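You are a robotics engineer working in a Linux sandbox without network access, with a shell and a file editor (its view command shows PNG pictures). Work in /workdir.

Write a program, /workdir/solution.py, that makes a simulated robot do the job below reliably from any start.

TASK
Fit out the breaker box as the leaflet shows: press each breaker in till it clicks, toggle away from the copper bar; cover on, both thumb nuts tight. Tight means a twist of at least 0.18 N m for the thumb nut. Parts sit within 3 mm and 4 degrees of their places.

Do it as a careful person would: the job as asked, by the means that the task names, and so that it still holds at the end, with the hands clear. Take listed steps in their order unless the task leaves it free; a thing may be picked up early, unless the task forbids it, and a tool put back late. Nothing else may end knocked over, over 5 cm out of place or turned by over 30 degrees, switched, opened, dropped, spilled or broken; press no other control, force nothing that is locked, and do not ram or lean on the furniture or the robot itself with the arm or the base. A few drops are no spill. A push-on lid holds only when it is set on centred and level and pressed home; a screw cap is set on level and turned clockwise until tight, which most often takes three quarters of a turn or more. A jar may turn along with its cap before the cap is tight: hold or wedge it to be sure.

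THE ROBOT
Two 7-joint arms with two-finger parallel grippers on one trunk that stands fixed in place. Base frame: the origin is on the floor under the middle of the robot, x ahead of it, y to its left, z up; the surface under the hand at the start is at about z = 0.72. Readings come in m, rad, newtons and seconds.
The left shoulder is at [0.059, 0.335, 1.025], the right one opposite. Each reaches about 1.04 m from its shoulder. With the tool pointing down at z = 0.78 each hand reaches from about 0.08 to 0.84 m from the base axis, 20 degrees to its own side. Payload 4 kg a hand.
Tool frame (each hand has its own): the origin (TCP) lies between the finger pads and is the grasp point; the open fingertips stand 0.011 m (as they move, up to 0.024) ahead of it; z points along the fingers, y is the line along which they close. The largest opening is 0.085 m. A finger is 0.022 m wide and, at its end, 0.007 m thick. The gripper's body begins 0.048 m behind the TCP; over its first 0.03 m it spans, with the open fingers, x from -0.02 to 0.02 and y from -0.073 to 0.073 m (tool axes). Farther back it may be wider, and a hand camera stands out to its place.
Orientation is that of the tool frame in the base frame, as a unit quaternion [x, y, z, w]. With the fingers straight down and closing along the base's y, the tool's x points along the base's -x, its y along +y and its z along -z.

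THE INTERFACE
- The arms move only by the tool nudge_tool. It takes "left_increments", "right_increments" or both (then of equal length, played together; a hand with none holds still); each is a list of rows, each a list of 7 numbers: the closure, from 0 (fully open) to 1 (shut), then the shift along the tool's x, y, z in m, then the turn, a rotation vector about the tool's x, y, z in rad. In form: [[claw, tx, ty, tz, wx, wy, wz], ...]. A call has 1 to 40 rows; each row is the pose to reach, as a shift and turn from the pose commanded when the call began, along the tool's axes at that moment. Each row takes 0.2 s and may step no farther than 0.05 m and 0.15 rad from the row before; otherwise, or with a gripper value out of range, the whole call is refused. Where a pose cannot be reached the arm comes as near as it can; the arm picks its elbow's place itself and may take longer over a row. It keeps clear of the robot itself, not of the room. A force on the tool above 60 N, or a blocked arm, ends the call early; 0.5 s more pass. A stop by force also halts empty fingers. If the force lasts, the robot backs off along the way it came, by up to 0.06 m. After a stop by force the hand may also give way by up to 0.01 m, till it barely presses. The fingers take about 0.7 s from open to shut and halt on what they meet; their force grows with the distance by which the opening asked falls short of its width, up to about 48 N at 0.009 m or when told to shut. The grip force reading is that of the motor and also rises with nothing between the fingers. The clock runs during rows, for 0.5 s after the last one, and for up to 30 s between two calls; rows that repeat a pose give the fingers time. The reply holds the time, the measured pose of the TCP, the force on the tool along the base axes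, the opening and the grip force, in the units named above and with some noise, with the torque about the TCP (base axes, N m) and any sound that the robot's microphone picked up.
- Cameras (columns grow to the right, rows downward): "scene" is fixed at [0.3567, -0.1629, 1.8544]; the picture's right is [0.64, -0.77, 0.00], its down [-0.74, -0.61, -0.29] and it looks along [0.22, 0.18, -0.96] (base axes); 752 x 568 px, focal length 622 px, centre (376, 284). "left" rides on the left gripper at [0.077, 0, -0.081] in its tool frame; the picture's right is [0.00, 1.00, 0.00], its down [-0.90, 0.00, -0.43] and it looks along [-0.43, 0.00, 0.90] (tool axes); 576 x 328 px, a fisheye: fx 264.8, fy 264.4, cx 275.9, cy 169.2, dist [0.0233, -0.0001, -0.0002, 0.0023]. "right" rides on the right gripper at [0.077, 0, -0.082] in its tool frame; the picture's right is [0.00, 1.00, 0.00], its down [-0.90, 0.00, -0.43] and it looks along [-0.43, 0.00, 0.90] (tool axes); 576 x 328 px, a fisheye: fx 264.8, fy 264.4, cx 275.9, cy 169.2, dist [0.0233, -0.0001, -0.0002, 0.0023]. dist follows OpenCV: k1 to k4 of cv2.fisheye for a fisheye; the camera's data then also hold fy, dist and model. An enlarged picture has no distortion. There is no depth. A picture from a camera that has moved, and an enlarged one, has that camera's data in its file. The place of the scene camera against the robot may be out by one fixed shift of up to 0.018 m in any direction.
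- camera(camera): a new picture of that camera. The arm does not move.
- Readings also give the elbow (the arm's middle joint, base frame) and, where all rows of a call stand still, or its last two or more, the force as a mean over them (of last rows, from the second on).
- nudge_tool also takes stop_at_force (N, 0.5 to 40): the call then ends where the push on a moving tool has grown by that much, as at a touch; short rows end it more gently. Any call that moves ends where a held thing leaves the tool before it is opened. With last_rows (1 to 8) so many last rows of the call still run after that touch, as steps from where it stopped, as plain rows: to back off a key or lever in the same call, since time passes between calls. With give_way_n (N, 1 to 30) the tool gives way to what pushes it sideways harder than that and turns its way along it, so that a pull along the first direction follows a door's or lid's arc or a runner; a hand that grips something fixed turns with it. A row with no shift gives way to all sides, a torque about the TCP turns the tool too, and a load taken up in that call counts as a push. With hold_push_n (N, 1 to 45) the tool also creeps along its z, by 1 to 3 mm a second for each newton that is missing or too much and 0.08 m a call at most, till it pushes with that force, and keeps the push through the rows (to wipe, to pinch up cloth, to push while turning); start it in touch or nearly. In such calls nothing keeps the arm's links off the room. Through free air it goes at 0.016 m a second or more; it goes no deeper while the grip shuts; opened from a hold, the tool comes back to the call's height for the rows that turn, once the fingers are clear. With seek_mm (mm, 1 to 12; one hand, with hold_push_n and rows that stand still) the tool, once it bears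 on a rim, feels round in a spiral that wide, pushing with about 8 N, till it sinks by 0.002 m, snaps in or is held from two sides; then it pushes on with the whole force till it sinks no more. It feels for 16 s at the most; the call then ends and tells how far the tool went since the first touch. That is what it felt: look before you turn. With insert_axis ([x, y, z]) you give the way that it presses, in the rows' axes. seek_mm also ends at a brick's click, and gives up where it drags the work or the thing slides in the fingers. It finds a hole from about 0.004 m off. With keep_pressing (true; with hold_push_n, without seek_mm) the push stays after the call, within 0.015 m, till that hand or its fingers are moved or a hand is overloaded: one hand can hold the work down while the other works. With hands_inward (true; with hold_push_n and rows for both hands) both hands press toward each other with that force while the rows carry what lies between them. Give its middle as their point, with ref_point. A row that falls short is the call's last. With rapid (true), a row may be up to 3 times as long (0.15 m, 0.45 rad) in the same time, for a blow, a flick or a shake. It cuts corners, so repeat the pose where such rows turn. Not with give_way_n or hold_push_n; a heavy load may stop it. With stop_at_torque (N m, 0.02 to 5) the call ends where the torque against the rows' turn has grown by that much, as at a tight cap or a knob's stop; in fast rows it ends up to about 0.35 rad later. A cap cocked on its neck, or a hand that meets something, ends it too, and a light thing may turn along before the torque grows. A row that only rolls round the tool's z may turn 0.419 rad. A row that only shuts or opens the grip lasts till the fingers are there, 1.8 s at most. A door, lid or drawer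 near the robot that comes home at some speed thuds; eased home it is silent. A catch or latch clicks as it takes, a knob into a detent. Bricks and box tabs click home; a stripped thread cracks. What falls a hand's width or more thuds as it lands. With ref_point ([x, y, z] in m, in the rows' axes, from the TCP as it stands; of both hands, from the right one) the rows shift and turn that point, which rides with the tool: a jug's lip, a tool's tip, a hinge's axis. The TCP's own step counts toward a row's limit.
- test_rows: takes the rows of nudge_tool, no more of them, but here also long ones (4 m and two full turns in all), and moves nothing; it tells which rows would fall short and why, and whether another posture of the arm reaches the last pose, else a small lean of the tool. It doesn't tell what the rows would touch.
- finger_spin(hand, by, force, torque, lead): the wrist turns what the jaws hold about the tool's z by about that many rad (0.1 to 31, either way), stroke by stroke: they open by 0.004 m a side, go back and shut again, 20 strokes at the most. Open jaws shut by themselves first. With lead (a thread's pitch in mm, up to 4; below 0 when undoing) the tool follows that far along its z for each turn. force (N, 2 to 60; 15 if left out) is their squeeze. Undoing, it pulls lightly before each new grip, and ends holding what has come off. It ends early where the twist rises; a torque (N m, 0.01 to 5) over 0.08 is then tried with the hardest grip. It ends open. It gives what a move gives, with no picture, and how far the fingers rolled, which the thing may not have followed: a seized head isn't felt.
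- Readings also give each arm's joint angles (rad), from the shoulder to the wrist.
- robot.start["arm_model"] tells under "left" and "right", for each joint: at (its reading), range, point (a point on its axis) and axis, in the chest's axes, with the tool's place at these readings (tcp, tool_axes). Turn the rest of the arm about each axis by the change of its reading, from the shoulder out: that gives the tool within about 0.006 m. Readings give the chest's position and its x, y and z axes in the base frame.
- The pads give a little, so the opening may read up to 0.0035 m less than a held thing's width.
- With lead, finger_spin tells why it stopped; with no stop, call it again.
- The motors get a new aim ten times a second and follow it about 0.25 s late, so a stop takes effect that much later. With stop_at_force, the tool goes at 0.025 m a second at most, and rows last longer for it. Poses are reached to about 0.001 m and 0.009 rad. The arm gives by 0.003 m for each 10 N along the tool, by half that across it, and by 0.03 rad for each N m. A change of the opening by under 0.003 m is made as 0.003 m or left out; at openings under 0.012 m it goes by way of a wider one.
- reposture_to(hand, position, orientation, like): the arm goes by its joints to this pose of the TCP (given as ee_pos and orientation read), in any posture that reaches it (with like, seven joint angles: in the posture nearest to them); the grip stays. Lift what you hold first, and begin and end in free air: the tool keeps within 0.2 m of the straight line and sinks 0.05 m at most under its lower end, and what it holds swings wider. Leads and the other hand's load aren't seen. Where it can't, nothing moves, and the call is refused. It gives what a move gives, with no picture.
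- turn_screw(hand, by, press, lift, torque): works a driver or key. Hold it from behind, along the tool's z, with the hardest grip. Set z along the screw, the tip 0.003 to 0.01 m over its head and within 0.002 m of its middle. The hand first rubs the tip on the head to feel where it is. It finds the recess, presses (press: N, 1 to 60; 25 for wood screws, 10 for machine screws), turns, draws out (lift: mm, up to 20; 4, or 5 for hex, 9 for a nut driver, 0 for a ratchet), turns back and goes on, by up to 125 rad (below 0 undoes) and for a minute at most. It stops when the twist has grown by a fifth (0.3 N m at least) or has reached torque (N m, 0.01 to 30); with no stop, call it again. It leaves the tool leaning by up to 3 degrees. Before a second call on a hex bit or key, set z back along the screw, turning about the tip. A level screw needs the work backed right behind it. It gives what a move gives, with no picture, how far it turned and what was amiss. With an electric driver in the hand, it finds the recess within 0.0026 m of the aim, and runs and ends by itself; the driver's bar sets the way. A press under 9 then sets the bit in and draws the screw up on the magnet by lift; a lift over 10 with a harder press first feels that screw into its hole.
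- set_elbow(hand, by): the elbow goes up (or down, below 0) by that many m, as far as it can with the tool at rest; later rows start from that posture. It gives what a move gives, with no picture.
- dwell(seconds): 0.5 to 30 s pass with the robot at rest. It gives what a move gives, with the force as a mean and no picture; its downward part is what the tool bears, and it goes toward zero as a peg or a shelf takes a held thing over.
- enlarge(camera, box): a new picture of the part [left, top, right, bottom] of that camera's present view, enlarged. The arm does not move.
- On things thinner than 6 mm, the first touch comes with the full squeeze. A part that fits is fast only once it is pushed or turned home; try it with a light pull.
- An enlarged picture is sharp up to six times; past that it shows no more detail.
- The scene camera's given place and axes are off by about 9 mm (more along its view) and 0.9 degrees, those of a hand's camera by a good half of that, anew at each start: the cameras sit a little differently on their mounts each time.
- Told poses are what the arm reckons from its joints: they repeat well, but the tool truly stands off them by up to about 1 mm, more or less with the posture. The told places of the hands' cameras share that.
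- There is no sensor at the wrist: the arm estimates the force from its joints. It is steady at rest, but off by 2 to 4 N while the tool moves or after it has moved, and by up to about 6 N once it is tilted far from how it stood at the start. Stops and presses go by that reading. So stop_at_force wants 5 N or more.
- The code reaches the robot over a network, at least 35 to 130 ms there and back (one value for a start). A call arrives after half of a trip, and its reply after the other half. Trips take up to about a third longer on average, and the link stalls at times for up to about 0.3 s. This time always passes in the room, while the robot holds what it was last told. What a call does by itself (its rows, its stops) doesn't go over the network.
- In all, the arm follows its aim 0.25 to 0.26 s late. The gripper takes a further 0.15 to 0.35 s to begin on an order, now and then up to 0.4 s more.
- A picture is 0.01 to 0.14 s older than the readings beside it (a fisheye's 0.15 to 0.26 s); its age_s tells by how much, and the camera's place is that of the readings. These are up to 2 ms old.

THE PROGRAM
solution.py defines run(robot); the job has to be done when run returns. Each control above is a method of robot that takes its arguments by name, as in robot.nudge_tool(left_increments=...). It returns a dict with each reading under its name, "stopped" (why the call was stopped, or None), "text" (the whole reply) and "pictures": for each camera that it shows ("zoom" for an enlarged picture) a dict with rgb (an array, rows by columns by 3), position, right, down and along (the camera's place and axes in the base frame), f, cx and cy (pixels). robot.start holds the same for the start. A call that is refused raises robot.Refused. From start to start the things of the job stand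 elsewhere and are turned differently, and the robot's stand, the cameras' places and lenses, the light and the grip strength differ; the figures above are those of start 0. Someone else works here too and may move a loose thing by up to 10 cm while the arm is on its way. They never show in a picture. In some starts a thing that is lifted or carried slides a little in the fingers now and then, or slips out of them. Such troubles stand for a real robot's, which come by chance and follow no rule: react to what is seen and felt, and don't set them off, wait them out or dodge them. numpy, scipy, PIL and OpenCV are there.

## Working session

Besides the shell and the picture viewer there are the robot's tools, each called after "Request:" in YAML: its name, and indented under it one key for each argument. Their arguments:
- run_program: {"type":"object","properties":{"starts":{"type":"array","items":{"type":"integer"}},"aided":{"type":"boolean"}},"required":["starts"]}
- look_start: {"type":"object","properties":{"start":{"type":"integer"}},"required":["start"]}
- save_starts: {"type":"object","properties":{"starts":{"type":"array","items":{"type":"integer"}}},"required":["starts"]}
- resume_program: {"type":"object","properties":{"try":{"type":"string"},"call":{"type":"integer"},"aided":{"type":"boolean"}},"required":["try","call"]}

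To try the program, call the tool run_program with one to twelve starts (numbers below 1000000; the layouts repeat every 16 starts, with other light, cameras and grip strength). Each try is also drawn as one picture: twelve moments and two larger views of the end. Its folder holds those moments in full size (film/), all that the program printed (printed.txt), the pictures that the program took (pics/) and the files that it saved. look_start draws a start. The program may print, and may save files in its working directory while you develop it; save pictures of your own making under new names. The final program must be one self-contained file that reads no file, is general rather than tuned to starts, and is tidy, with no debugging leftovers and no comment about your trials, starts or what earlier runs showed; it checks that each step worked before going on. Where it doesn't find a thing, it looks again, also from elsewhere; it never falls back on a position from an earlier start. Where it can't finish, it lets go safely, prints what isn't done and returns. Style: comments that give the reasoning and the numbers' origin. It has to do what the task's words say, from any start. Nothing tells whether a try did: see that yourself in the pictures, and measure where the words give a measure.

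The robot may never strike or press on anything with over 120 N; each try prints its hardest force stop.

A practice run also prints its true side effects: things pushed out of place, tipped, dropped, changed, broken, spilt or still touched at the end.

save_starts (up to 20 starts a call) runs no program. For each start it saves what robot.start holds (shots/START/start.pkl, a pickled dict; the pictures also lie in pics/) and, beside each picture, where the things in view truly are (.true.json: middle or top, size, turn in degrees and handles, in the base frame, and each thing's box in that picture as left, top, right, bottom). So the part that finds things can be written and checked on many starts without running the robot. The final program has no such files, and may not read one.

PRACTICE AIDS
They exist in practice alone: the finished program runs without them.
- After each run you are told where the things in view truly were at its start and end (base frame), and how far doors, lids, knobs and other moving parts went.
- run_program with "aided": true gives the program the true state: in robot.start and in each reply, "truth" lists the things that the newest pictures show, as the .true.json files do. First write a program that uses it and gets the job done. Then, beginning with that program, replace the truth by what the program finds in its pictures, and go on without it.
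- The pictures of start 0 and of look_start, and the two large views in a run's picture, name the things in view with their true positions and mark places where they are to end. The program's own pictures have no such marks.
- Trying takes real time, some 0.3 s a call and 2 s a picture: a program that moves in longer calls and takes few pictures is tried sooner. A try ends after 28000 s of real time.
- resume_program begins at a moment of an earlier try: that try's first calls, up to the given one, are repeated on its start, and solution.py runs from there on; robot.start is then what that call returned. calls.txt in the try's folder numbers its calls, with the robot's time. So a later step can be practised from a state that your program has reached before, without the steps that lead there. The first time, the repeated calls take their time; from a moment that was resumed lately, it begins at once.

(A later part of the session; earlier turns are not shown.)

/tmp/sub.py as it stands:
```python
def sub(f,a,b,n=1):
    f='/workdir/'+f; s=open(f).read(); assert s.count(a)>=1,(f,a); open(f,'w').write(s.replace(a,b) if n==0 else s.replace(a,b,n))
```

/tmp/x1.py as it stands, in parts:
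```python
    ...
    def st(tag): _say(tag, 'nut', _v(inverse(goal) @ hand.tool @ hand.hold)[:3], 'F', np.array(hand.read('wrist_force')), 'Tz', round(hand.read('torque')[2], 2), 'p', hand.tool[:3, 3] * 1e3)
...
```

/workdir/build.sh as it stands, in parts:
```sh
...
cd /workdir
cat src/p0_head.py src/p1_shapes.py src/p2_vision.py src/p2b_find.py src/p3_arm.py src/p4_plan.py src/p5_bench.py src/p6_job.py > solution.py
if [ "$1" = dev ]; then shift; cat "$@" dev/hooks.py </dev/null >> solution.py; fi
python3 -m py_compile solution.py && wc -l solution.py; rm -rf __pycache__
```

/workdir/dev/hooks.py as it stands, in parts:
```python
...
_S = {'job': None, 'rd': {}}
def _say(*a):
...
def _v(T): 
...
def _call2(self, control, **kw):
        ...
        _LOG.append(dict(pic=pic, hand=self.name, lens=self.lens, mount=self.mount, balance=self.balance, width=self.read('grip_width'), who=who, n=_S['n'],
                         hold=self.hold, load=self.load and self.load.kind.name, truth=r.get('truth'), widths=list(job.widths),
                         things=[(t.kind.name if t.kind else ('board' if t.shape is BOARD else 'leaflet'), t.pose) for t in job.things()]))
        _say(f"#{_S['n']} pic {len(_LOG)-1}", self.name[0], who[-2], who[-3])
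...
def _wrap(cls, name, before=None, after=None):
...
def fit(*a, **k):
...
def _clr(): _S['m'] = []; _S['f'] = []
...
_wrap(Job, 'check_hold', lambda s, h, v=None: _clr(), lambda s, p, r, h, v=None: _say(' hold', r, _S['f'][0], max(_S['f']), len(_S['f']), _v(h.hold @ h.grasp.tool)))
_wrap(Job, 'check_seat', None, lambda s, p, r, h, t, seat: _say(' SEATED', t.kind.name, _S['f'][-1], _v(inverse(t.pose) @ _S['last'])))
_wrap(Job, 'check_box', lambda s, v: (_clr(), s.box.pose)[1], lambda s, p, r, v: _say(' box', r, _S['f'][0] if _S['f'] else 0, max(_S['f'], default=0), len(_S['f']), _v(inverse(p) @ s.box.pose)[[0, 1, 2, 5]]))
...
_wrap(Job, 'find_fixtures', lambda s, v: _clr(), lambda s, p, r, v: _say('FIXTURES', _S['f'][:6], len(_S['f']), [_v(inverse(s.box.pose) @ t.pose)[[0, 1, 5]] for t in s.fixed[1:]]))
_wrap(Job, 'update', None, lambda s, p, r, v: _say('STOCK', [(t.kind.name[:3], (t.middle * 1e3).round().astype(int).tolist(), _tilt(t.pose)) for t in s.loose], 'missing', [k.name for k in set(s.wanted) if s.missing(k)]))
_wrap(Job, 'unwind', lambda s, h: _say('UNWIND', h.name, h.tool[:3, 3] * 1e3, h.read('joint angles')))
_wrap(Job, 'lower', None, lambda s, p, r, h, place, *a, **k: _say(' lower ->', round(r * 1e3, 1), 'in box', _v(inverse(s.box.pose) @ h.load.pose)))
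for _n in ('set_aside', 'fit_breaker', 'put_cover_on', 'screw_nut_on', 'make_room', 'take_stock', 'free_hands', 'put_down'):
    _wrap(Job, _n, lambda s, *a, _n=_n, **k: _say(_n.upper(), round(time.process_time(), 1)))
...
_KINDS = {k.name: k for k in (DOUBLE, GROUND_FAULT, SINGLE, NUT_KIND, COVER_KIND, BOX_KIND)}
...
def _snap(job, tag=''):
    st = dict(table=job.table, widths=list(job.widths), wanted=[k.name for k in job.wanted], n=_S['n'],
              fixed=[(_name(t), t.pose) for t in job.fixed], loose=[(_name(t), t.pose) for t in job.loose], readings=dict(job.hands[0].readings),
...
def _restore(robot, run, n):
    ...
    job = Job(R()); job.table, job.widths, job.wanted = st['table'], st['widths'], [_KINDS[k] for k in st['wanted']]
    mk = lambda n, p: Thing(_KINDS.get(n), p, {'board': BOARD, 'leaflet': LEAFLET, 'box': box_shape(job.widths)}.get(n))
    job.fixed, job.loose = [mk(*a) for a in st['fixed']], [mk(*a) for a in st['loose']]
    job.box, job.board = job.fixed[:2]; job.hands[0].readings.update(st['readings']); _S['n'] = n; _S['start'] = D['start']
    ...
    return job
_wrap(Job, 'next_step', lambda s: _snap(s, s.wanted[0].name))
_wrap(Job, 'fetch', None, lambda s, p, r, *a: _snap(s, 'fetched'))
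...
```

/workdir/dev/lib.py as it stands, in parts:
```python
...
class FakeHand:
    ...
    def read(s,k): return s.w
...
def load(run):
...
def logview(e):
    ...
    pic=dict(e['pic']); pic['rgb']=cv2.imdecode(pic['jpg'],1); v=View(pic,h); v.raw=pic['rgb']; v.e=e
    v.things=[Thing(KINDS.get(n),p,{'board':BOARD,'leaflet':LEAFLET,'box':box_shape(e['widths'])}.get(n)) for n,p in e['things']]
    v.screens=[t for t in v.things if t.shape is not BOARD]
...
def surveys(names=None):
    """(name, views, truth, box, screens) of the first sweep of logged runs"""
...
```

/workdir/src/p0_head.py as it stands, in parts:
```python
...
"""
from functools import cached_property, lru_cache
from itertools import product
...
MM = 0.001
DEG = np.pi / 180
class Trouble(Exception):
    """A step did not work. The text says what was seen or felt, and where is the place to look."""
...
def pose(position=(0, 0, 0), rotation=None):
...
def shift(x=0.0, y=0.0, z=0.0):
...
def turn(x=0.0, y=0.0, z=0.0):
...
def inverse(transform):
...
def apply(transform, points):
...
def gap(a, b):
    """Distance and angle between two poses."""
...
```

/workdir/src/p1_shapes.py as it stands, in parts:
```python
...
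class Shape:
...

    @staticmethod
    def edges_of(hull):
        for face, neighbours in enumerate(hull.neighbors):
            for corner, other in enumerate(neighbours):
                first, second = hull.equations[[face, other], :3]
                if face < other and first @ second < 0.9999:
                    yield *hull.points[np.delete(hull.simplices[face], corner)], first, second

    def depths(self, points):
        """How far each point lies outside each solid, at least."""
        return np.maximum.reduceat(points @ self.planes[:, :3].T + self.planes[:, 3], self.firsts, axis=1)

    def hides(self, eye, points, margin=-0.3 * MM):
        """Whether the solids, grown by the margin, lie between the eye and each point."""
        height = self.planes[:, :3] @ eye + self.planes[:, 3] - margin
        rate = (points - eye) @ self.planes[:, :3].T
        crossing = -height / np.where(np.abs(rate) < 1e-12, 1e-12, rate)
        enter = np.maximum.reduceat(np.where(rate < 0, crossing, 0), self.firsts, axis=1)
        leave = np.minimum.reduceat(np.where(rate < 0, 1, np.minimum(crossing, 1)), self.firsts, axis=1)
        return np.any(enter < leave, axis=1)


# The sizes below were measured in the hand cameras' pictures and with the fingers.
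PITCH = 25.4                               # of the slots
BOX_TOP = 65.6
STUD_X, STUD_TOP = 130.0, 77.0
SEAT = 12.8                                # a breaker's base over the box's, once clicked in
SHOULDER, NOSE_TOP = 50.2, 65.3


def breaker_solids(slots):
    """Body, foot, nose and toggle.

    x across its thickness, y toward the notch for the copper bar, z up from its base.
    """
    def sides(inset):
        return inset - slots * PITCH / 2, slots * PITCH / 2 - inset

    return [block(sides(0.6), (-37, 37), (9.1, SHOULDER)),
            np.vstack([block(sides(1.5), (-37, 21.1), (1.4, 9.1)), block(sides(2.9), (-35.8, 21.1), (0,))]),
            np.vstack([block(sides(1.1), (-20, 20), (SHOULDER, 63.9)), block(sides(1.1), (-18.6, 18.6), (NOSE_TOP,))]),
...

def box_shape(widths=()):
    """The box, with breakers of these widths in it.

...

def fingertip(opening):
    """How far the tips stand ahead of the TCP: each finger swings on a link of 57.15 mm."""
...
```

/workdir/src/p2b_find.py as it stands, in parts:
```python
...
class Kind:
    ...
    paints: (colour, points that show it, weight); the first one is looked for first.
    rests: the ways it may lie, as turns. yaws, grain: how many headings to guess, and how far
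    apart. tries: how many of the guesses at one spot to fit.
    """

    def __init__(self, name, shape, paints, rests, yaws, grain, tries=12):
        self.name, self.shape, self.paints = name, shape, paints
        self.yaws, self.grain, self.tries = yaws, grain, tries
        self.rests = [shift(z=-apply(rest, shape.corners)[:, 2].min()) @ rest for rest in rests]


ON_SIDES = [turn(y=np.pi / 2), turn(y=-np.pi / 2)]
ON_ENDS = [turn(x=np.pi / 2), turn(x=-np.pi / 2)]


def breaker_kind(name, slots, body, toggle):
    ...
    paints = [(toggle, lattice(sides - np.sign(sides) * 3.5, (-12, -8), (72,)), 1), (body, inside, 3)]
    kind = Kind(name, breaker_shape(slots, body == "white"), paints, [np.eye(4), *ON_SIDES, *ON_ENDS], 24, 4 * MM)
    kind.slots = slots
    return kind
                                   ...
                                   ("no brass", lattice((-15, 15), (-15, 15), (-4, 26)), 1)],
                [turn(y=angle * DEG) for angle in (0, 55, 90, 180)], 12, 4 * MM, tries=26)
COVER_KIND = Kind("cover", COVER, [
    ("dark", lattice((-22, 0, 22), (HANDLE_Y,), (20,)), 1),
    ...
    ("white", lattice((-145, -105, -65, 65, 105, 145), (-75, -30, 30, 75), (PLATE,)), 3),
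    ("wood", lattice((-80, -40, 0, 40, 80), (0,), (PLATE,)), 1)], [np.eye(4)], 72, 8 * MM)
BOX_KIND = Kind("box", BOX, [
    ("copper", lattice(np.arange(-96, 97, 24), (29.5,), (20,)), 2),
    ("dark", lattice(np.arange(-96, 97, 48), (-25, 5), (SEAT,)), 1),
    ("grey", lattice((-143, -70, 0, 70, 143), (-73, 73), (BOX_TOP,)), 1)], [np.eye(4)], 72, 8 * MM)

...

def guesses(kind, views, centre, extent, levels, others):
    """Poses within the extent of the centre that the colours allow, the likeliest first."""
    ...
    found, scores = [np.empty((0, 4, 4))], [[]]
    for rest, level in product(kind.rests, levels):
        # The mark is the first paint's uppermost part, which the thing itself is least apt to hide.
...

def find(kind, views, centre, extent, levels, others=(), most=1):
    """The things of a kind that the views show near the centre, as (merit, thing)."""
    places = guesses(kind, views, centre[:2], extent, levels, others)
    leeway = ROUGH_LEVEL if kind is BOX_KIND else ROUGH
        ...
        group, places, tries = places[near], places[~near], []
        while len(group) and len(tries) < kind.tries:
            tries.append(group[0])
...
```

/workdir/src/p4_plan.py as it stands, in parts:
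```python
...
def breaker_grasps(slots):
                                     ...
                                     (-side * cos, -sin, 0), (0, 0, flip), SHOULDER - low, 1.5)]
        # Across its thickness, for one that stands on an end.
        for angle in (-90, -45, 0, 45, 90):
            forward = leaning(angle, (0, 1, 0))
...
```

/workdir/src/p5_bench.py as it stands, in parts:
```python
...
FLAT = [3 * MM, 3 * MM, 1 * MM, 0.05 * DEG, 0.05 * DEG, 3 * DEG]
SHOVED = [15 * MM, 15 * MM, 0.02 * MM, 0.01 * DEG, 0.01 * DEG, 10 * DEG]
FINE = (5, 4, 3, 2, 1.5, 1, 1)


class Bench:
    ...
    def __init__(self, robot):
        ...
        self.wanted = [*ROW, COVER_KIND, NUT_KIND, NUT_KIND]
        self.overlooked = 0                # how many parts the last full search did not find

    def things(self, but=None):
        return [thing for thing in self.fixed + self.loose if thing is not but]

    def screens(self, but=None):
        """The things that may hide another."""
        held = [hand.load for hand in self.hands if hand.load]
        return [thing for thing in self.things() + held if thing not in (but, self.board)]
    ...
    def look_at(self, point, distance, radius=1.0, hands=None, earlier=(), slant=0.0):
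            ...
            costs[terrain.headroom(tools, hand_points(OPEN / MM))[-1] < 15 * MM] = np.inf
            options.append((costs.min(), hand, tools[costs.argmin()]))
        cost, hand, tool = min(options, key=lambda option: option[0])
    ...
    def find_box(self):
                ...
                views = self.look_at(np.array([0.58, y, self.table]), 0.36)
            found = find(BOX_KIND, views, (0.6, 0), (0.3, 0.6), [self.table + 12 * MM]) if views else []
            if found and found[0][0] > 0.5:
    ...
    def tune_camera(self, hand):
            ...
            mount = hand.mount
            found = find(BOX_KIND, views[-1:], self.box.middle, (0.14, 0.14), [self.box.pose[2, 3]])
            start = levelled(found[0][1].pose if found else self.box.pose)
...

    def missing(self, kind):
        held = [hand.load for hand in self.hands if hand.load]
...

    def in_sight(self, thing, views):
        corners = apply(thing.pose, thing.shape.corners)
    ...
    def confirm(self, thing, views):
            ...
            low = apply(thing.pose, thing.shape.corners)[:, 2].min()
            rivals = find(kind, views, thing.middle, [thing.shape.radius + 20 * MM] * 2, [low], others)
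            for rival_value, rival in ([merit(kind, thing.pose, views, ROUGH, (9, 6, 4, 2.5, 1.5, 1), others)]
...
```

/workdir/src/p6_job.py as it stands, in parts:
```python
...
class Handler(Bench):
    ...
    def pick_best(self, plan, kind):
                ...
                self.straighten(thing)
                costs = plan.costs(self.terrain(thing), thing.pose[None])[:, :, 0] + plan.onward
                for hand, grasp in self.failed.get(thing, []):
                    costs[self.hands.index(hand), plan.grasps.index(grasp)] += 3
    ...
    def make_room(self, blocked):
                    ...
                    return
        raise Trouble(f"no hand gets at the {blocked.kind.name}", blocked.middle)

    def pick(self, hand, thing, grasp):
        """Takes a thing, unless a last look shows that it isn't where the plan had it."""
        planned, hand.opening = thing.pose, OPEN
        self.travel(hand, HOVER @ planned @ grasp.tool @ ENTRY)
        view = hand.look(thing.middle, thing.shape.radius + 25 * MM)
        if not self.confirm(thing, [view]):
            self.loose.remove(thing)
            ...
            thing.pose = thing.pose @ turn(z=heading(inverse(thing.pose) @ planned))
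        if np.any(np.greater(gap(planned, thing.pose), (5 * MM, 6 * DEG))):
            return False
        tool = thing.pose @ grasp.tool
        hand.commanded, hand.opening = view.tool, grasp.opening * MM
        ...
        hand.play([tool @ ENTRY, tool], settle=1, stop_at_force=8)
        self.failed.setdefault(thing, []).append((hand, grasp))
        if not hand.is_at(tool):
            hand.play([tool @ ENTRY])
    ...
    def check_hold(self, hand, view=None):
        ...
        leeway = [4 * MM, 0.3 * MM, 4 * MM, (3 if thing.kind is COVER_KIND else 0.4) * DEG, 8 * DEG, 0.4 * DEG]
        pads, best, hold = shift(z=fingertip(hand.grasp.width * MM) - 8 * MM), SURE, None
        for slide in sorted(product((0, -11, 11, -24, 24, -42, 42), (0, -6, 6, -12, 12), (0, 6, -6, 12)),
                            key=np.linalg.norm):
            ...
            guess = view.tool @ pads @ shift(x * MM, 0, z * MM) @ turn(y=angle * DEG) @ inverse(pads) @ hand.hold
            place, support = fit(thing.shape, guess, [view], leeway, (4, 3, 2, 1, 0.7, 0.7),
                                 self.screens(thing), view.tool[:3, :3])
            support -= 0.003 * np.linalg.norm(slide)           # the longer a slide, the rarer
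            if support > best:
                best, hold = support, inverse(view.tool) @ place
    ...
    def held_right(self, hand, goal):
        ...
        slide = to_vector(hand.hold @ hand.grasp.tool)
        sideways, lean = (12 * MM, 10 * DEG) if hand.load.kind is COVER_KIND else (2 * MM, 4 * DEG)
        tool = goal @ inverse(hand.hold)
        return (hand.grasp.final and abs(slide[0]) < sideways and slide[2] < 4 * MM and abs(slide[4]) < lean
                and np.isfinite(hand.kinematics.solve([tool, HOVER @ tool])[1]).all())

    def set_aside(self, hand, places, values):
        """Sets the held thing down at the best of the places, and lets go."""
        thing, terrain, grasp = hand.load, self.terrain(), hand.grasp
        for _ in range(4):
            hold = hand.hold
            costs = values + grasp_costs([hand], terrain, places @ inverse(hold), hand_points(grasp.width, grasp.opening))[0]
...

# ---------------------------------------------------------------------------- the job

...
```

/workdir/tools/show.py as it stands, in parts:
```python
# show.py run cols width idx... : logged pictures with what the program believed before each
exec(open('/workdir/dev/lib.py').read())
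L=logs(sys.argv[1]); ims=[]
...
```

```bash
cd /workdir; python3 - <<'EOF'
exec(open('/tmp/sub.py').read())
# ---- shapes: cover and nuts become part of the box
s=open('src/p1_shapes.py').read()
a=s.index('def box_shape'); b=s.index('def fingertip')
s=s[:a]+'''# The cover has the same axes as the box; z up from its underside.
PLATE, HANDLE_Y, HANDLE_TOP = 2.5, 52.0, 27.0
COVER_SOLIDS = (mirrored([block((-153, 153), (21, 83), (0, PLATE)),
                          chamfered((-30, 30), (HANDLE_Y - 6, HANDLE_Y + 6), (PLATE, HANDLE_TOP), 3)], 1)
                + mirrored([block((103, 153), (-21, 21), (0, PLATE))], 0))
COVER = Shape(COVER_SOLIDS, lines=mirrored([circle(4.5, PLATE, STUD_X, count=12)], 0), spacing=6)

# The nut's z runs along its thread, up from the hub's end. It takes six turns of 1 mm.
HUB, NUT_TOP, THREAD = 5.0, 17.0, 6.0
NUT = Shape([cylinder(13.7, (HUB, NUT_TOP), count=24), cylinder(8, (0, HUB))],
            lines=[circle(3.35, level, count=10) for level in (0, NUT_TOP)], spacing=3)
NUT_SEAT = BOX_TOP + PLATE


def box_shape(widths=(), covered=False, nuts=()):
    """The box with breakers of these widths in it, perhaps the cover, and nuts on these sides.

    x along the slots from left to right, y toward the copper bar, z up from its base.
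    The cover has 1.5 mm of play on the studs, so its edges tell nothing of the box.
    """
    taken = sum(widths)
    breakers = [solid + slot_seat(sum(widths[:k]), slots)
                for k, slots in enumerate(widths) for solid in breaker_solids(slots)]
    bar = [block(((taken - 4) * PITCH - 0.2, 101.8), (23.3, 35.9), (SEAT, 19.8))] if taken < 8 else []
    return Shape(mirrored([block((-149.9, 149.9), (77.2, 79.9), (0, BOX_TOP))], 1)
                 + mirrored([block((147.2, 149.9), (-79.9, 79.9), (0, BOX_TOP)),
                             block((116, 147.2), (-13.6, 13.6), (63.3, 65.3))], 0) + bar + breakers,
                 plain=mirrored([block((-104, 104), (38, 43.5), (0, 26))], 1)
                 + mirrored([cylinder(3, (65, STUD_TOP), STUD_X, count=8)], 0)
                 + [block((-150, 150), (-80, 80), (0, 2)), block((-104, 104), (-38, 38), (0, SEAT))]
                 + [solid + (0, 0, BOX_TOP) for solid in COVER_SOLIDS if covered]
                 + [cylinder(14, (NUT_SEAT, NUT_SEAT + THREAD + NUT_TOP), side * STUD_X) for side in nuts],
                 spacing=5)


BOX = box_shape()


'''+s[b:]
open('src/p1_shapes.py','w').write(s)

# ---- finding: leaning things
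sub('src/p2b_find.py','''    rests: the ways it may lie, as turns. yaws, grain: how many headings to guess, and how far
    apart. tries: how many of the guesses at one spot to fit.
    """

    def __init__(self, name, shape, paints, rests, yaws, grain, tries=12):
        self.name, self.shape, self.paints = name, shape, paints
        self.yaws, self.grain, self.tries = yaws, grain, tries
        self.rests = [shift(z=-apply(rest, shape.corners)[:, 2].min()) @ rest for rest in rests]


ON_SIDES = [turn(y=np.pi / 2), turn(y=-np.pi / 2)]
ON_ENDS = [turn(x=np.pi / 2), turn(x=-np.pi / 2)]
''','''    rests: the ways it may lie, as turns; leans: the ways it may also have fallen.
    yaws, grain: how many headings to guess, and how far apart.
    tries: how many of the guesses at one spot to fit.
    """

    def __init__(self, name, shape, paints, rests, leans, yaws, grain, tries=12):
        self.name, self.shape, self.paints = name, shape, paints
        self.yaws, self.grain, self.tries = yaws, grain, tries
        self.rests, self.leans = ([shift(z=-apply(way, shape.corners)[:, 2].min()) @ way for way in ways]
                                  for ways in (rests, leans))


ON_SIDES = [turn(y=np.pi / 2), turn(y=-np.pi / 2)]
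ON_ENDS = [turn(x=np.pi / 2), turn(x=-np.pi / 2)]
ON_EDGES = [turn(*swing(unit(up), (0, 0, 1))) for up in block(*[(-1, 0, 1)] * 3) if np.abs(up).sum() > 1]
''')
sub('src/p2b_find.py','''    kind = Kind(name, breaker_shape(slots, body == "white"), paints, [np.eye(4), *ON_SIDES, *ON_ENDS], 24, 4 * MM)''',
'''    kind = Kind(name, breaker_shape(slots, body == "white"), paints,
                [np.eye(4), *ON_SIDES, *ON_ENDS], ON_EDGES, 24, 4 * MM)''')
sub('src/p2b_find.py','''for angle in (0, 55, 90, 180)], 12, 4 * MM, tries=26)''','''for angle in (0, 55, 90, 180)],
                [turn(y=angle * DEG) for angle in (28, 120, 150)], 12, 4 * MM, tries=26)''')
sub('src/p2b_find.py','''(PLATE,)), 1)], [np.eye(4)], 72, 8 * MM)''','''(PLATE,)), 1)], [np.eye(4)],
    [turn(x * DEG, y * DEG) for x, y in ((0, 13), (0, 24), (22, 0), (40, 0), (15, 13), (-15, 13))], 72, 8 * MM)''')
sub('src/p2b_find.py','''(BOX_TOP,)), 1)], [np.eye(4)], 72, 8 * MM)''','''(BOX_TOP,)), 1)], [np.eye(4)], [], 72, 8 * MM)''')
sub('src/p2b_find.py','def guesses(kind, views, centre, extent, levels, others):','def guesses(kind, views, centre, extent, level, others, rests):')
sub('src/p2b_find.py','    for rest, level in product(kind.rests, levels):','    for rest in rests:')
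sub('src/p2b_find.py','''def find(kind, views, centre, extent, levels, others=(), most=1):
    """The things of a kind that the views show near the centre, as (merit, thing)."""
    places = guesses(kind, views, centre[:2], extent, levels, others)''','''def find(kind, views, centre, extent, level, others=(), most=1, fallen=False):
    """The things of a kind that the views show near the centre, at about a level, as (merit, thing)."""
    places = guesses(kind, views, centre[:2], extent, level, others, kind.leans if fallen else kind.rests)''')
sub('src/p2b_find.py','len(tries) < kind.tries:','len(tries) < kind.tries * (1 + 2 * fallen):')

# ---- grasps for a breaker on its head
sub('src/p4_plan.py','''        # Across its thickness, for one that stands on an end.
        for angle in (-90, -45, 0, 45, 90):''','''        # Across its thickness, for one that stands on an end or on its head.
        for angle in range(-135, 181, 45):''')

# ---- bench
sub('src/p5_bench.py','''        self.overlooked = 0                # how many parts the last full search did not find
''','''        self.overlooked = 0                # how many parts the last full search did not find
        self.doubt = 0                     # how often the latest trouble has come before
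        self.chance = np.random.default_rng(0)

    def doubted(self, costs):
        """When a trouble repeats itself, chance gets a say, so that another way is tried."""
        return costs + self.chance.uniform(0, 0.6 * self.doubt, np.shape(costs))
''')
sub('src/p5_bench.py','''            options.append((costs.min(), hand, tools[costs.argmin()]))''','''            costs = self.doubted(costs)
            options.append((costs.min(), hand, tools[costs.argmin()]))''')
sub('src/p5_bench.py','''(0.3, 0.6), [self.table + 12 * MM])''','''(0.3, 0.6), self.table + 12 * MM)''')
sub('src/p5_bench.py','''(0.14, 0.14), [self.box.pose[2, 3]])''','''(0.14, 0.14), self.box.pose[2, 3])''')
sub('src/p5_bench.py','''* 2, [low], others)''','''* 2, low, others)''')
s=open('src/p5_bench.py').read()
a=s.index('    def missing(self'); b=s.index('    def in_sight')
s=s[:a]+'''    def missing(self, *kinds):
        """How many parts of these kinds, or of any, are still to go in and not known."""
        known = [thing.kind for thing in self.loose + [hand.load for hand in self.hands if hand.load]]
        return sum(self.wanted.count(kind) - known.count(kind) for kind in kinds or set(self.wanted))

    def look_round(self, point, distance, radius=1.0, count=2):
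        """Pictures of a point from several sides."""
        views = []
        for _ in range(count):
            views += self.look_at(point, distance, radius, earlier=views, slant=20 * DEG * bool(views))
        return views

    def take_stock(self, near=None):
        """Makes sure that every part is known: looks round a point, then over all the table."""
        if near is not None:
            point = np.r_[near[:2], self.table + 0.02]
            views = self.look_round(point, 0.3)
            self.update(views)
            if self.missing() > self.overlooked:
                views += self.look_at(point, 0.28, earlier=views, slant=20 * DEG)
                self.update(views, fallen=True)
        for again in range(3):
            if self.missing() <= self.overlooked:
                return
            views = self.sweep(again)
            if self.board is None:
                self.find_fixtures(views)
            self.update(views, fallen=again == 2)
        self.overlooked = self.missing()

    def update(self, views, fallen=False):
        """Checks the known things against the views, and looks in them for those missing.

        What may have fallen is also looked for aslant, on another part and on the box.
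        """
        if not views:
            return
        self.check_box(views)
        for thing in list(self.loose):
            if self.in_sight(thing, views) and not self.confirm(thing, views):
                self.loose.remove(thing)
        eyes = np.array([view.camera[:2, 3] for view in views])
        low, high = np.clip([eyes.min(axis=0) - 0.3, eyes.max(axis=0) + 0.3], *REACH)
        for kind in dict.fromkeys(self.wanted):
            searches = [(20 if kind is COVER_KIND else 7, False), (80, False), (30, False), (12, True), (60, True)]
            for height, aslant in searches if fallen else searches[:1]:
                if self.missing(kind):
                    for _, thing in find(kind, views, (low + high) / 2, (high - low) / 2, self.table + height * MM,
                                         self.screens(), self.missing(kind), aslant):
                        self.loose.append(thing)
                        self.confirm(thing, views)

'''+s[b:]
s=s.replace('''FINE = (5, 4, 3, 2, 1.5, 1, 1)
''','''FINE = (5, 4, 3, 2, 1.5, 1, 1)
REACH = (0.2, -0.75), (0.95, 0.75)         # no hand gets at what lies beyond these corners
''')
open('src/p5_bench.py','w').write(s)

# ---- handling
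sub('src/p6_job.py','''                costs = plan.costs(self.terrain(thing), thing.pose[None])[:, :, 0] + plan.onward
''','''                costs = self.doubted(plan.costs(self.terrain(thing), thing.pose[None])[:, :, 0] + plan.onward)
''')
sub('src/p6_job.py','''        raise Trouble(f"no hand gets at the {blocked.kind.name}", blocked.middle)''','''        self.loose.remove(blocked)         # it may not be what it seemed, and is looked for anew
        raise Trouble(f"no hand gets at the {blocked.kind.name}", blocked.middle)''')
sub('src/p6_job.py','''        planned, hand.opening = thing.pose, OPEN
        self.travel''','''        planned, hand.opening = thing.pose, OPEN
        failed = self.failed.setdefault(thing, [])
        failed.append((hand, grasp))       # till it has worked
        self.travel''')
sub('src/p6_job.py','''(5 * MM, 6 * DEG))):
            return False''','''(5 * MM, 6 * DEG))):
            failed.pop()
            return False''')
sub('src/p6_job.py','''        self.failed.setdefault(thing, []).append((hand, grasp))
''','')
sub('src/p6_job.py','''        pads, best, hold = shift(z=fingertip(hand.grasp.width * MM) - 8 * MM), SURE, None
''','''        pads, others = shift(z=fingertip(hand.grasp.width * MM) - 8 * MM), self.screens(thing)
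        due = len(view.visible_edges(thing.shape, view.tool @ inverse(hand.grasp.tool), others))
        best, hold = 0.45, None            # a white breaker that mirrors the wood rates only 0.55
''')
sub('src/p6_job.py','''            place, support = fit(thing.shape, guess, [view], leeway, (4, 3, 2, 1, 0.7, 0.7),
                                 self.screens(thing), view.tool[:3, :3])
            support -= 0.003 * np.linalg.norm(slide)           # the longer a slide, the rarer
''','''            place, support = fit(thing.shape, guess, [view], leeway, (4, 3, 2, 1, 0.7, 0.7), others, view.tool[:3, :3])
            # A pose that shows few edges is easily borne out, and the longer a slide, the rarer.
            support *= min(len(view.visible_edges(thing.shape, place, others)) / max(due, 1), 1) ** 0.5
            support -= 0.003 * np.linalg.norm(slide)
''')
sub('src/p6_job.py','''        sideways, lean = (12 * MM, 10 * DEG) if hand.load.kind is COVER_KIND else (2 * MM, 4 * DEG)
        tool = goal @ inverse(hand.hold)
        return (hand.grasp.final and abs(slide[0]) < sideways and slide[2] < 4 * MM and abs(slide[4]) < lean
''','''        # The pads take 21 mm of a cover's handle, 13 of a breaker's nose and 9 of a nut.
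        sideways, down, lean = {COVER_KIND: (12, 10, 10), NUT_KIND: (2, 3.5, 4)}.get(hand.load.kind, (2.5, 6, 4))
        tool = goal @ inverse(hand.hold)
        return (hand.grasp.final and abs(slide[0]) < sideways * MM and slide[2] < down * MM and abs(slide[4]) < lean * DEG
''')
sub('src/p6_job.py','''        thing, terrain, grasp = hand.load, self.terrain(), hand.grasp
''','''        thing, terrain, grasp = hand.load, self.terrain(), hand.grasp
        values = self.doubted(values + np.zeros(len(places)))
''')
s=open('src/p6_job.py').read()
a=s.index('# ---------------------------------------------------------------------------- the job')
s=s[:a].rstrip('\n')+'''

    @staticmethod
    def is_fast(hand):
        """Eases off, and tries the held part with a light pull.

        4 mm of the arm's give make 10 N at most, which leaves the box standing.
        """
        hand.play([hand.commanded], settle=7, hold_push_n=1)
        hand.commanded = start = hand.tool
        hand.play([shift(z=4 * MM) @ start], settle=3)
        rise = hand.tool[2, 3] - start[2, 3]
        if rise < 1.8 * MM:
            hand.play([start], settle=2)
        return rise < 1.8 * MM


# ---------------------------------------------------------------------------- the job

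class Job(Handler):
    """The steps of the leaflet."""

    def __init__(self, robot):
        super().__init__(robot)
        self.widths, self.covered, self.nuts = [], False, []       # what the box holds
        self.steps = [("finding the parts", self.prepare),
                      *((f"the {kind.name} in place {k + 1}", partial(self.fit_breaker, kind))
                        for k, kind in enumerate(ROW)),
                      ("the cover", self.put_cover_on),
                      ("the left thumb nut", partial(self.fit_nut, -1)),
                      ("the right thumb nut", partial(self.fit_nut, 1))]

    def insist(self, step):
        """Does a step; after trouble it frees the hands, looks again and starts over."""
        texts, where, self.doubt = [], None, 0
        while len(texts) < 14:
            try:
                if texts and self.board:
                    self.free_hands()
                    self.take_stock(where)
                step()
                return True
            except (Trouble, ValueError) as trouble:           # the latter: a fit with nothing to go by
                print(f"Trouble: {trouble}.")
                where, self.doubt = getattr(trouble, "where", None), texts.count(str(trouble))
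                texts.append(str(trouble))
        return False

    def finish(self):
        """Lets go of everything and takes the hands away from the work."""
        for action in (self.free_hands, *(partial(self.move, hand, self.berth(hand)) for hand in self.hands)):
            try:
                action()
            except Trouble as trouble:
                print(f"Trouble: {trouble}.")

    def prepare(self):
        self.find_box()
        self.take_stock()

    def note(self, kind):
        """Notes that a part has become one with the box."""
        self.wanted.remove(kind)
        self.box.shape = box_shape(self.widths, self.covered, self.nuts)

    def fit_breaker(self, kind):
        seat = shift(*slot_seat(sum(self.widths), kind.slots) * MM)
        hand = self.fetch(kind, seat, 85 * MM)
        hand.clicked = False
        # It comes down 2.5 mm clear of its neighbour, to just over the 5.5 mm high dividers.
        clear = shift(2.5 * MM * bool(self.widths))
        if self.lower(hand, self.box.pose @ seat @ clear @ shift(z=16 * MM), 8) > 3 * MM:
            raise Trouble(f"the {kind.name} met something over its slot", self.box.middle)
        for aside in (0, 1.2, -1.2):
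            self.aim(hand)
            goal = self.box.pose @ seat @ shift(aside * MM)
            if not self.held_right(hand, goal):
                raise Trouble(f"the {kind.name} has slid in the fingers")
            self.lower(hand, shift(z=10 * MM) @ goal, 10)
            # In its slot it meets the clip 2 mm over its seat; on a divider it stands 7 mm over.
            if self.lower(hand, shift(z=-1 * MM) @ goal) < 5 * MM:
                break
            self.lower(hand, shift(z=16 * MM) @ goal @ clear, 20)
        else:
            raise Trouble(f"the {kind.name} does not go down into its slot", self.box.middle)
        for push in (14, 22, 30, 38, 45):  # a push fit takes up to 45 N
            if not hand.clicked:
                hand.play([hand.commanded], settle=7, hold_push_n=push)
        if not hand.clicked:               # the arm gives 3 mm for 10 N, so this makes it 53 N
            hand.play([shift(z=-2.5 * MM) @ hand.commanded], settle=3)
        hand.play([hand.commanded], settle=9, hold_push_n=2)
        if not hand.clicked and not self.is_fast(hand):
            raise Trouble(f"the {kind.name} did not click in", self.box.middle)
        self.widths.append(kind.slots)
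        self.note(kind)
        self.let_go(hand)

    def put_cover_on(self):
        seat = shift(z=BOX_TOP * MM)
        self.check_box(self.look_at(self.box.middle, 0.28))
        hand = self.fetch(COVER_KIND, seat, 32 * MM)
        # Its holes leave the studs 1.5 mm all round. On a stud or a breaker it stands 11 mm high.
        for x, y in ((0, 0), (0, 1.5), (0, -1.5), (1.5, 0), (-1.5, 0)):
            self.lower(hand, self.box.pose @ seat @ shift(x * MM, y * MM, 16 * MM), 10)
            if self.lower(hand, self.box.pose @ seat @ shift(x * MM, y * MM, -1.5 * MM)) < 4.5 * MM:
                break
            self.lower(hand, self.box.pose @ seat @ shift(z=25 * MM), 20)
            self.aim(hand)
        else:
            raise Trouble("the cover does not go down over the studs", self.box.middle)
        cover = hand.load
        self.let_go(hand)
        self.loose.append(cover)
        for look in (lambda: [hand.look()], lambda: self.look_round(self.box.middle, 0.28)):
            views = look()
            self.check_box(views)
            if self.confirm(cover, views) and np.all(np.less(gap(self.box.pose @ seat, cover.pose), (4 * MM, 1.5 * DEG))):
                self.loose.remove(cover)
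                self.covered = True
                return self.note(COVER_KIND)
        raise Trouble("the cover does not lie flat on the box", self.box.middle)

    def fit_nut(self, side):
        seat = shift(side * STUD_X * MM, 0, NUT_SEAT * MM)
        if side not in self.nuts:
            self.start_nut(seat)
            self.nuts.append(side)
            self.note(NUT_KIND)
        self.tighten(self.find_on_stud(side, seat))
        if (inverse(self.box.pose @ seat) @ self.find_on_stud(side, seat))[2, 3] > 2.5 * MM:
            raise Trouble("the thumb nut is not down on the cover")

    def start_nut(self, seat):
        """Sets a nut on a stud and turns it till the thread has taken it."""
        top = seat @ shift(z=(STUD_TOP - NUT_SEAT) * MM)
        for nut in self.loose:             # one that was lost on the stud may be fast on it
            place = inverse(self.box.pose @ top) @ nut.pose
            if nut.kind is NUT_KIND and np.linalg.norm(place[:2, 3]) < 3 * MM and place[2, 2] > 0.98:
                return self.loose.remove(nut)
        hand = self.fetch(NUT_KIND, top, 25 * MM)
        # The last joint is wound back far enough for a turn of 2 rad.
        back = turn(z=max(hand.read("joint angles")[6] + 2.2 - JOINT_HIGH[6], 0))
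        # The thread takes a nut that is up to 2.5 mm off the stud's axis.
        for x, y in ((0, 0), (2, 0), (-2, 0), (0, 2), (0, -2)):
            self.lower(hand, self.box.pose @ top @ shift(z=18 * MM) @ back, 20)
            self.aim(hand)
            goal = self.box.pose @ top @ shift(x * MM, y * MM) @ back
            if not self.held_right(hand, goal):
                raise Trouble("the thumb nut has slid in the fingers")
            self.lower(hand, shift(z=5 * MM) @ goal, 10)
            self.lower(hand, shift(z=-6 * MM) @ goal)
            hand.play([hand.commanded], settle=5, hold_push_n=6)
            nut = hand.commanded @ hand.hold
            self.mind_load(hand, hand.play([nut @ turn(z=-angle) @ inverse(hand.hold) for angle in np.linspace(0, 2, 16)],
                                           hold_push_n=6))
            if self.is_fast(hand):
                return self.let_go(hand)
            self.lift(hand, 12 * MM)
        raise Trouble("the thumb nut does not take the thread", hand.load.middle)

    def find_on_stud(self, side, seat):
        """The pose of a nut that was put on its stud, as seen from two sides."""
        views = self.look_round(apply(self.box.pose @ seat, NUT.middle), 0.2, 0.12)
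        self.check_box(views)
        value, place = max((merit(NUT_KIND, self.box.pose @ seat @ shift(z=height * MM), views, ON_STUD, FINE, ())
                            for height in (0, THREAD / 2, THREAD)), key=lambda pair: pair[0])
        if value > SURE:
            return place
        if self.doubt:                     # not there at a second look either
            self.nuts.remove(side)
            self.wanted.append(NUT_KIND)
            self.box.shape = box_shape(self.widths, self.covered, self.nuts)
        raise Trouble("the thumb nut is not on its stud", place[:3, 3])

    def tighten(self, nut):
        """Runs the nut at a pose down its thread, and tightens it."""
        # With the tips 9 mm over the hub's end, the fingers turn over the breakers' noses.
        grasps = [grasp for grasp in GRASPS[NUT_KIND] if grasp.final]
        tools = np.array([nut @ shift(z=1.5 * MM) @ grasp.tool for grasp in grasps])
        costs = self.doubted(grasp_costs(self.hands, None, tools, None, free=True)
                             + [[2 * gap(hand.tool, tool)[0] + 0.2 * gap(hand.tool, tool)[1] for tool in tools]
                                for hand in self.hands])
        h, g = np.unravel_index(costs.argmin(), costs.shape)
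        hand, tool = self.hands[h], tools[g]
        hand.grasp, hand.opening = grasps[g], grasps[g].opening * MM
        self.travel(hand, shift(z=35 * MM) @ tool)
        view = hand.look(apply(nut, NUT.middle), 40 * MM)
        value, seen = merit(NUT_KIND, nut, [view], FLAT, FINE, ())
        hand.commanded, tool = view.tool, shift(*(seen - nut)[:2, 3]) @ tool
        if value > SURE:
            hand.play([shift(z=15 * MM) @ tool, tool], settle=1, stop_at_force=8)
        if not hand.is_at(tool):
            raise Trouble("the fingers do not get round the thumb nut")
        # 0.18 N m are asked for. The wrist's reckoning is good to 0.1, and the pads slip from 0.5.
        for _ in range(6):
            reply = hand.call("finger_spin", hand=hand.name, by=31, lead=1.0, torque=0.3)
            tight = "torque" in (reply["stopped"] or "") and reply["fingers rolled"] < 1.5
            if tight:
                hand.call("finger_spin", hand=hand.name, by=1.5, lead=1.0, torque=0.4)
                break
        hand.commanded, hand.opening = hand.tool, hand.read("grip_width")
        self.let_go(hand)
        if not tight:
            raise Trouble("the thumb nut does not get tight")


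def run(robot):
    job = Job(robot)
    while job.steps and job.insist(job.steps[0][1]):
        job.steps.pop(0)
    job.finish()
    print("Not done: " + ", ".join(name for name, _ in job.steps) if job.steps else "Done.")
'''
open('src/p6_job.py','w').write(s)
sub('src/p0_head.py','from functools import cached_property, lru_cache','from functools import cached_property, lru_cache, partial')
sub('src/p5_bench.py','''SHOVED = [''','''ON_STUD = [1.5 * MM, 1.5 * MM, 4 * MM, 0.05 * DEG, 0.05 * DEG, 0.05 * DEG]
SHOVED = [''')
sub('src/p6_job.py','''        for action in (self.free_hands, *(partial(self.move, hand, self.berth(hand)) for hand in self.hands)):
''','''        for action in (self.free_hands, self.free_hands,
                       *(partial(self.move, hand, self.berth(hand)) for hand in self.hands)):
''')
# ---- hooks
sub('dev/hooks.py',"widths=list(job.widths),\n                         things","widths=list(job.widths), extra=(job.covered, list(job.nuts)),\n                         things")
sub('dev/hooks.py',"""_wrap(Job, 'check_seat', None, lambda s, p, r, h, t, seat: _say(' SEATED', t.kind.name, _S['f'][-1], _v(inverse(t.pose) @ _S['last'])))""",
"""_wrap(Job, 'find_on_stud', lambda s, *a: _clr(), lambda s, p, r, side, seat: _say(' ON STUD', _S['m'], _v(inverse(s.box.pose @ seat) @ r)))
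_isf = Job.is_fast
def _isf2(hand):
    r = _isf(hand); _say(' FAST', r); return r
Job.is_fast = staticmethod(_isf2)""")
sub('dev/hooks.py',"lambda s, p, r, v: _say('STOCK',","lambda s, p, r, v, **k: _say('STOCK', k or '',")
sub('dev/hooks.py',"'screw_nut_on',","'start_nut', 'tighten',")
sub('dev/hooks.py',"st = dict(table=job.table,","st = dict(table=job.table, covered=job.covered, nuts=list(job.nuts), left=len(job.steps),")
sub('dev/hooks.py',"""    mk = lambda n, p: Thing(_KINDS.get(n), p, {'board': BOARD, 'leaflet': LEAFLET, 'box': box_shape(job.widths)}.get(n))
""","""    job.covered, job.nuts = st.get('covered', 'cover' not in st['wanted']), st.get('nuts', [-1] * (st['wanted'] == ['thumb nut']))
    job.steps = job.steps[-st.get('left', len(job.wanted)):]; st['fixed'] = st['fixed'][:3]
    mk = lambda n, p: Thing(_KINDS.get(n), p, {'board': BOARD, 'leaflet': LEAFLET, 'box': box_shape(job.widths, job.covered, job.nuts)}.get(n))
""")
sub('dev/hooks.py',"""_wrap(Job, 'next_step', lambda s: _snap(s, s.wanted[0].name))""","""[_wrap(Job, _n, lambda s, *a: _snap(s, s.steps[0][0])) for _n in ('fit_breaker', 'put_cover_on', 'fit_nut')]
def _go_on(robot, run, n):
    job = _restore(robot, run, n)
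    while job.steps and job.insist(job.steps[0][1]): job.steps.pop(0)
    job.finish(); print('left', len(job.steps))""")
sub('dev/lib.py',"box_shape(e['widths'])","box_shape(e['widths'],*e.get('extra',()))")
EOF
cat > /tmp/t7.py <<'EOF'
exec(open('/workdir/dev/lib.py').read())
kinds=[k for k in ((COVER_KIND,1),(DOUBLE,1),(GROUND_FAULT,2),(SINGLE,4),(NUT_KIND,2)) if k[0].name[:3] in sys.argv[1]]
for run,vs,truth,B,scr in surveys(sys.argv[2:]):
    SURE=0.3; line=[]
    for kind,most in kinds:
        t=time.time(); r=find(kind,vs,(.575,0),(.375,.75),.74 if kind is COVER_KIND else .727,scr,most=most+1); t=time.time()-t; o=[]
        for val,th in r:
            tr=min((x for x in truth if kind.name.split()[0] in x['name'] and 'board' not in x['name']),key=lambda x:np.linalg.norm(x['centre']-th.middle),default=None)
            o.append(f"{val:.2f}:{np.linalg.norm(th.middle-tr['centre'])*1e3:.0f}{np.degrees(np.arccos(th.pose[2,2]))-tr['tilt']:+.0f}" if tr else f'{val:.2f}')
        line+=[kind.name[:3].upper(),f'{t:.0f}s',*o]
    print(run,*line,flush=True)
EOF
python3 /tmp/t7.py thu; echo 'def _test(robot): _go_on(robot, "011_start17", 426)' > /tmp/x2.py; ./build.sh dev /tmp/x2.py
```

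```text
008_start0 THU 2s 0.97:1+1 0.95:8+1 0.72:262+83
008_start1 THU 5s 0.86:2+2 0.83:2+2 0.80:359+91
008_start2 THU 3s 1.00:2+0 0.98:2+1 0.80:381+90
008_start3 THU 2s 0.99:6+2 0.95:6-4 0.71:127+115
008_start4 THU 5s 0.99:1+1 0.99:1+0 0.69:349+87
008_start5 THU 3s 1.00:3+0 0.84:1+3 0.65:202+87
008_start6 THU 2s 0.98:5+1 0.91:1+1 0.69:148+58
008_start7 THU 4s 0.67:224+53 0.65:216+96 0.60:239+46
009_start0 THU 3s 0.95:2+1 0.95:1+1 0.63:242+100
010_start17 THU 2s 0.97:2+1 0.85:2+2 0.59:428+58
010_start19 THU 3s 0.95:1+3 0.83:5-1 0.61:134+100
010_start29 THU 2s 0.84:1+3 0.78:0+4 0.75:215+65
011_start17 THU 2s 0.87:2+1 0.79:431+88 0.76:2+7
011_start19 THU 2s 0.94:1+2 0.83:5-1 0.73:169-12
011_start29 THU 2s 0.81:1+3 0.78:1+3 0.76:224+34
1954 solution.pyTraceback (most recent call last):
  File "/tmp/t7.py", line 3, in <module>
    for run,vs,truth,B,scr in surveys(sys.argv[2:]):
                              ~~~~~~~^^^^^^^^^^^^^^
  File "<string>", line 63, in surveys
IndexError: list index out of range
```

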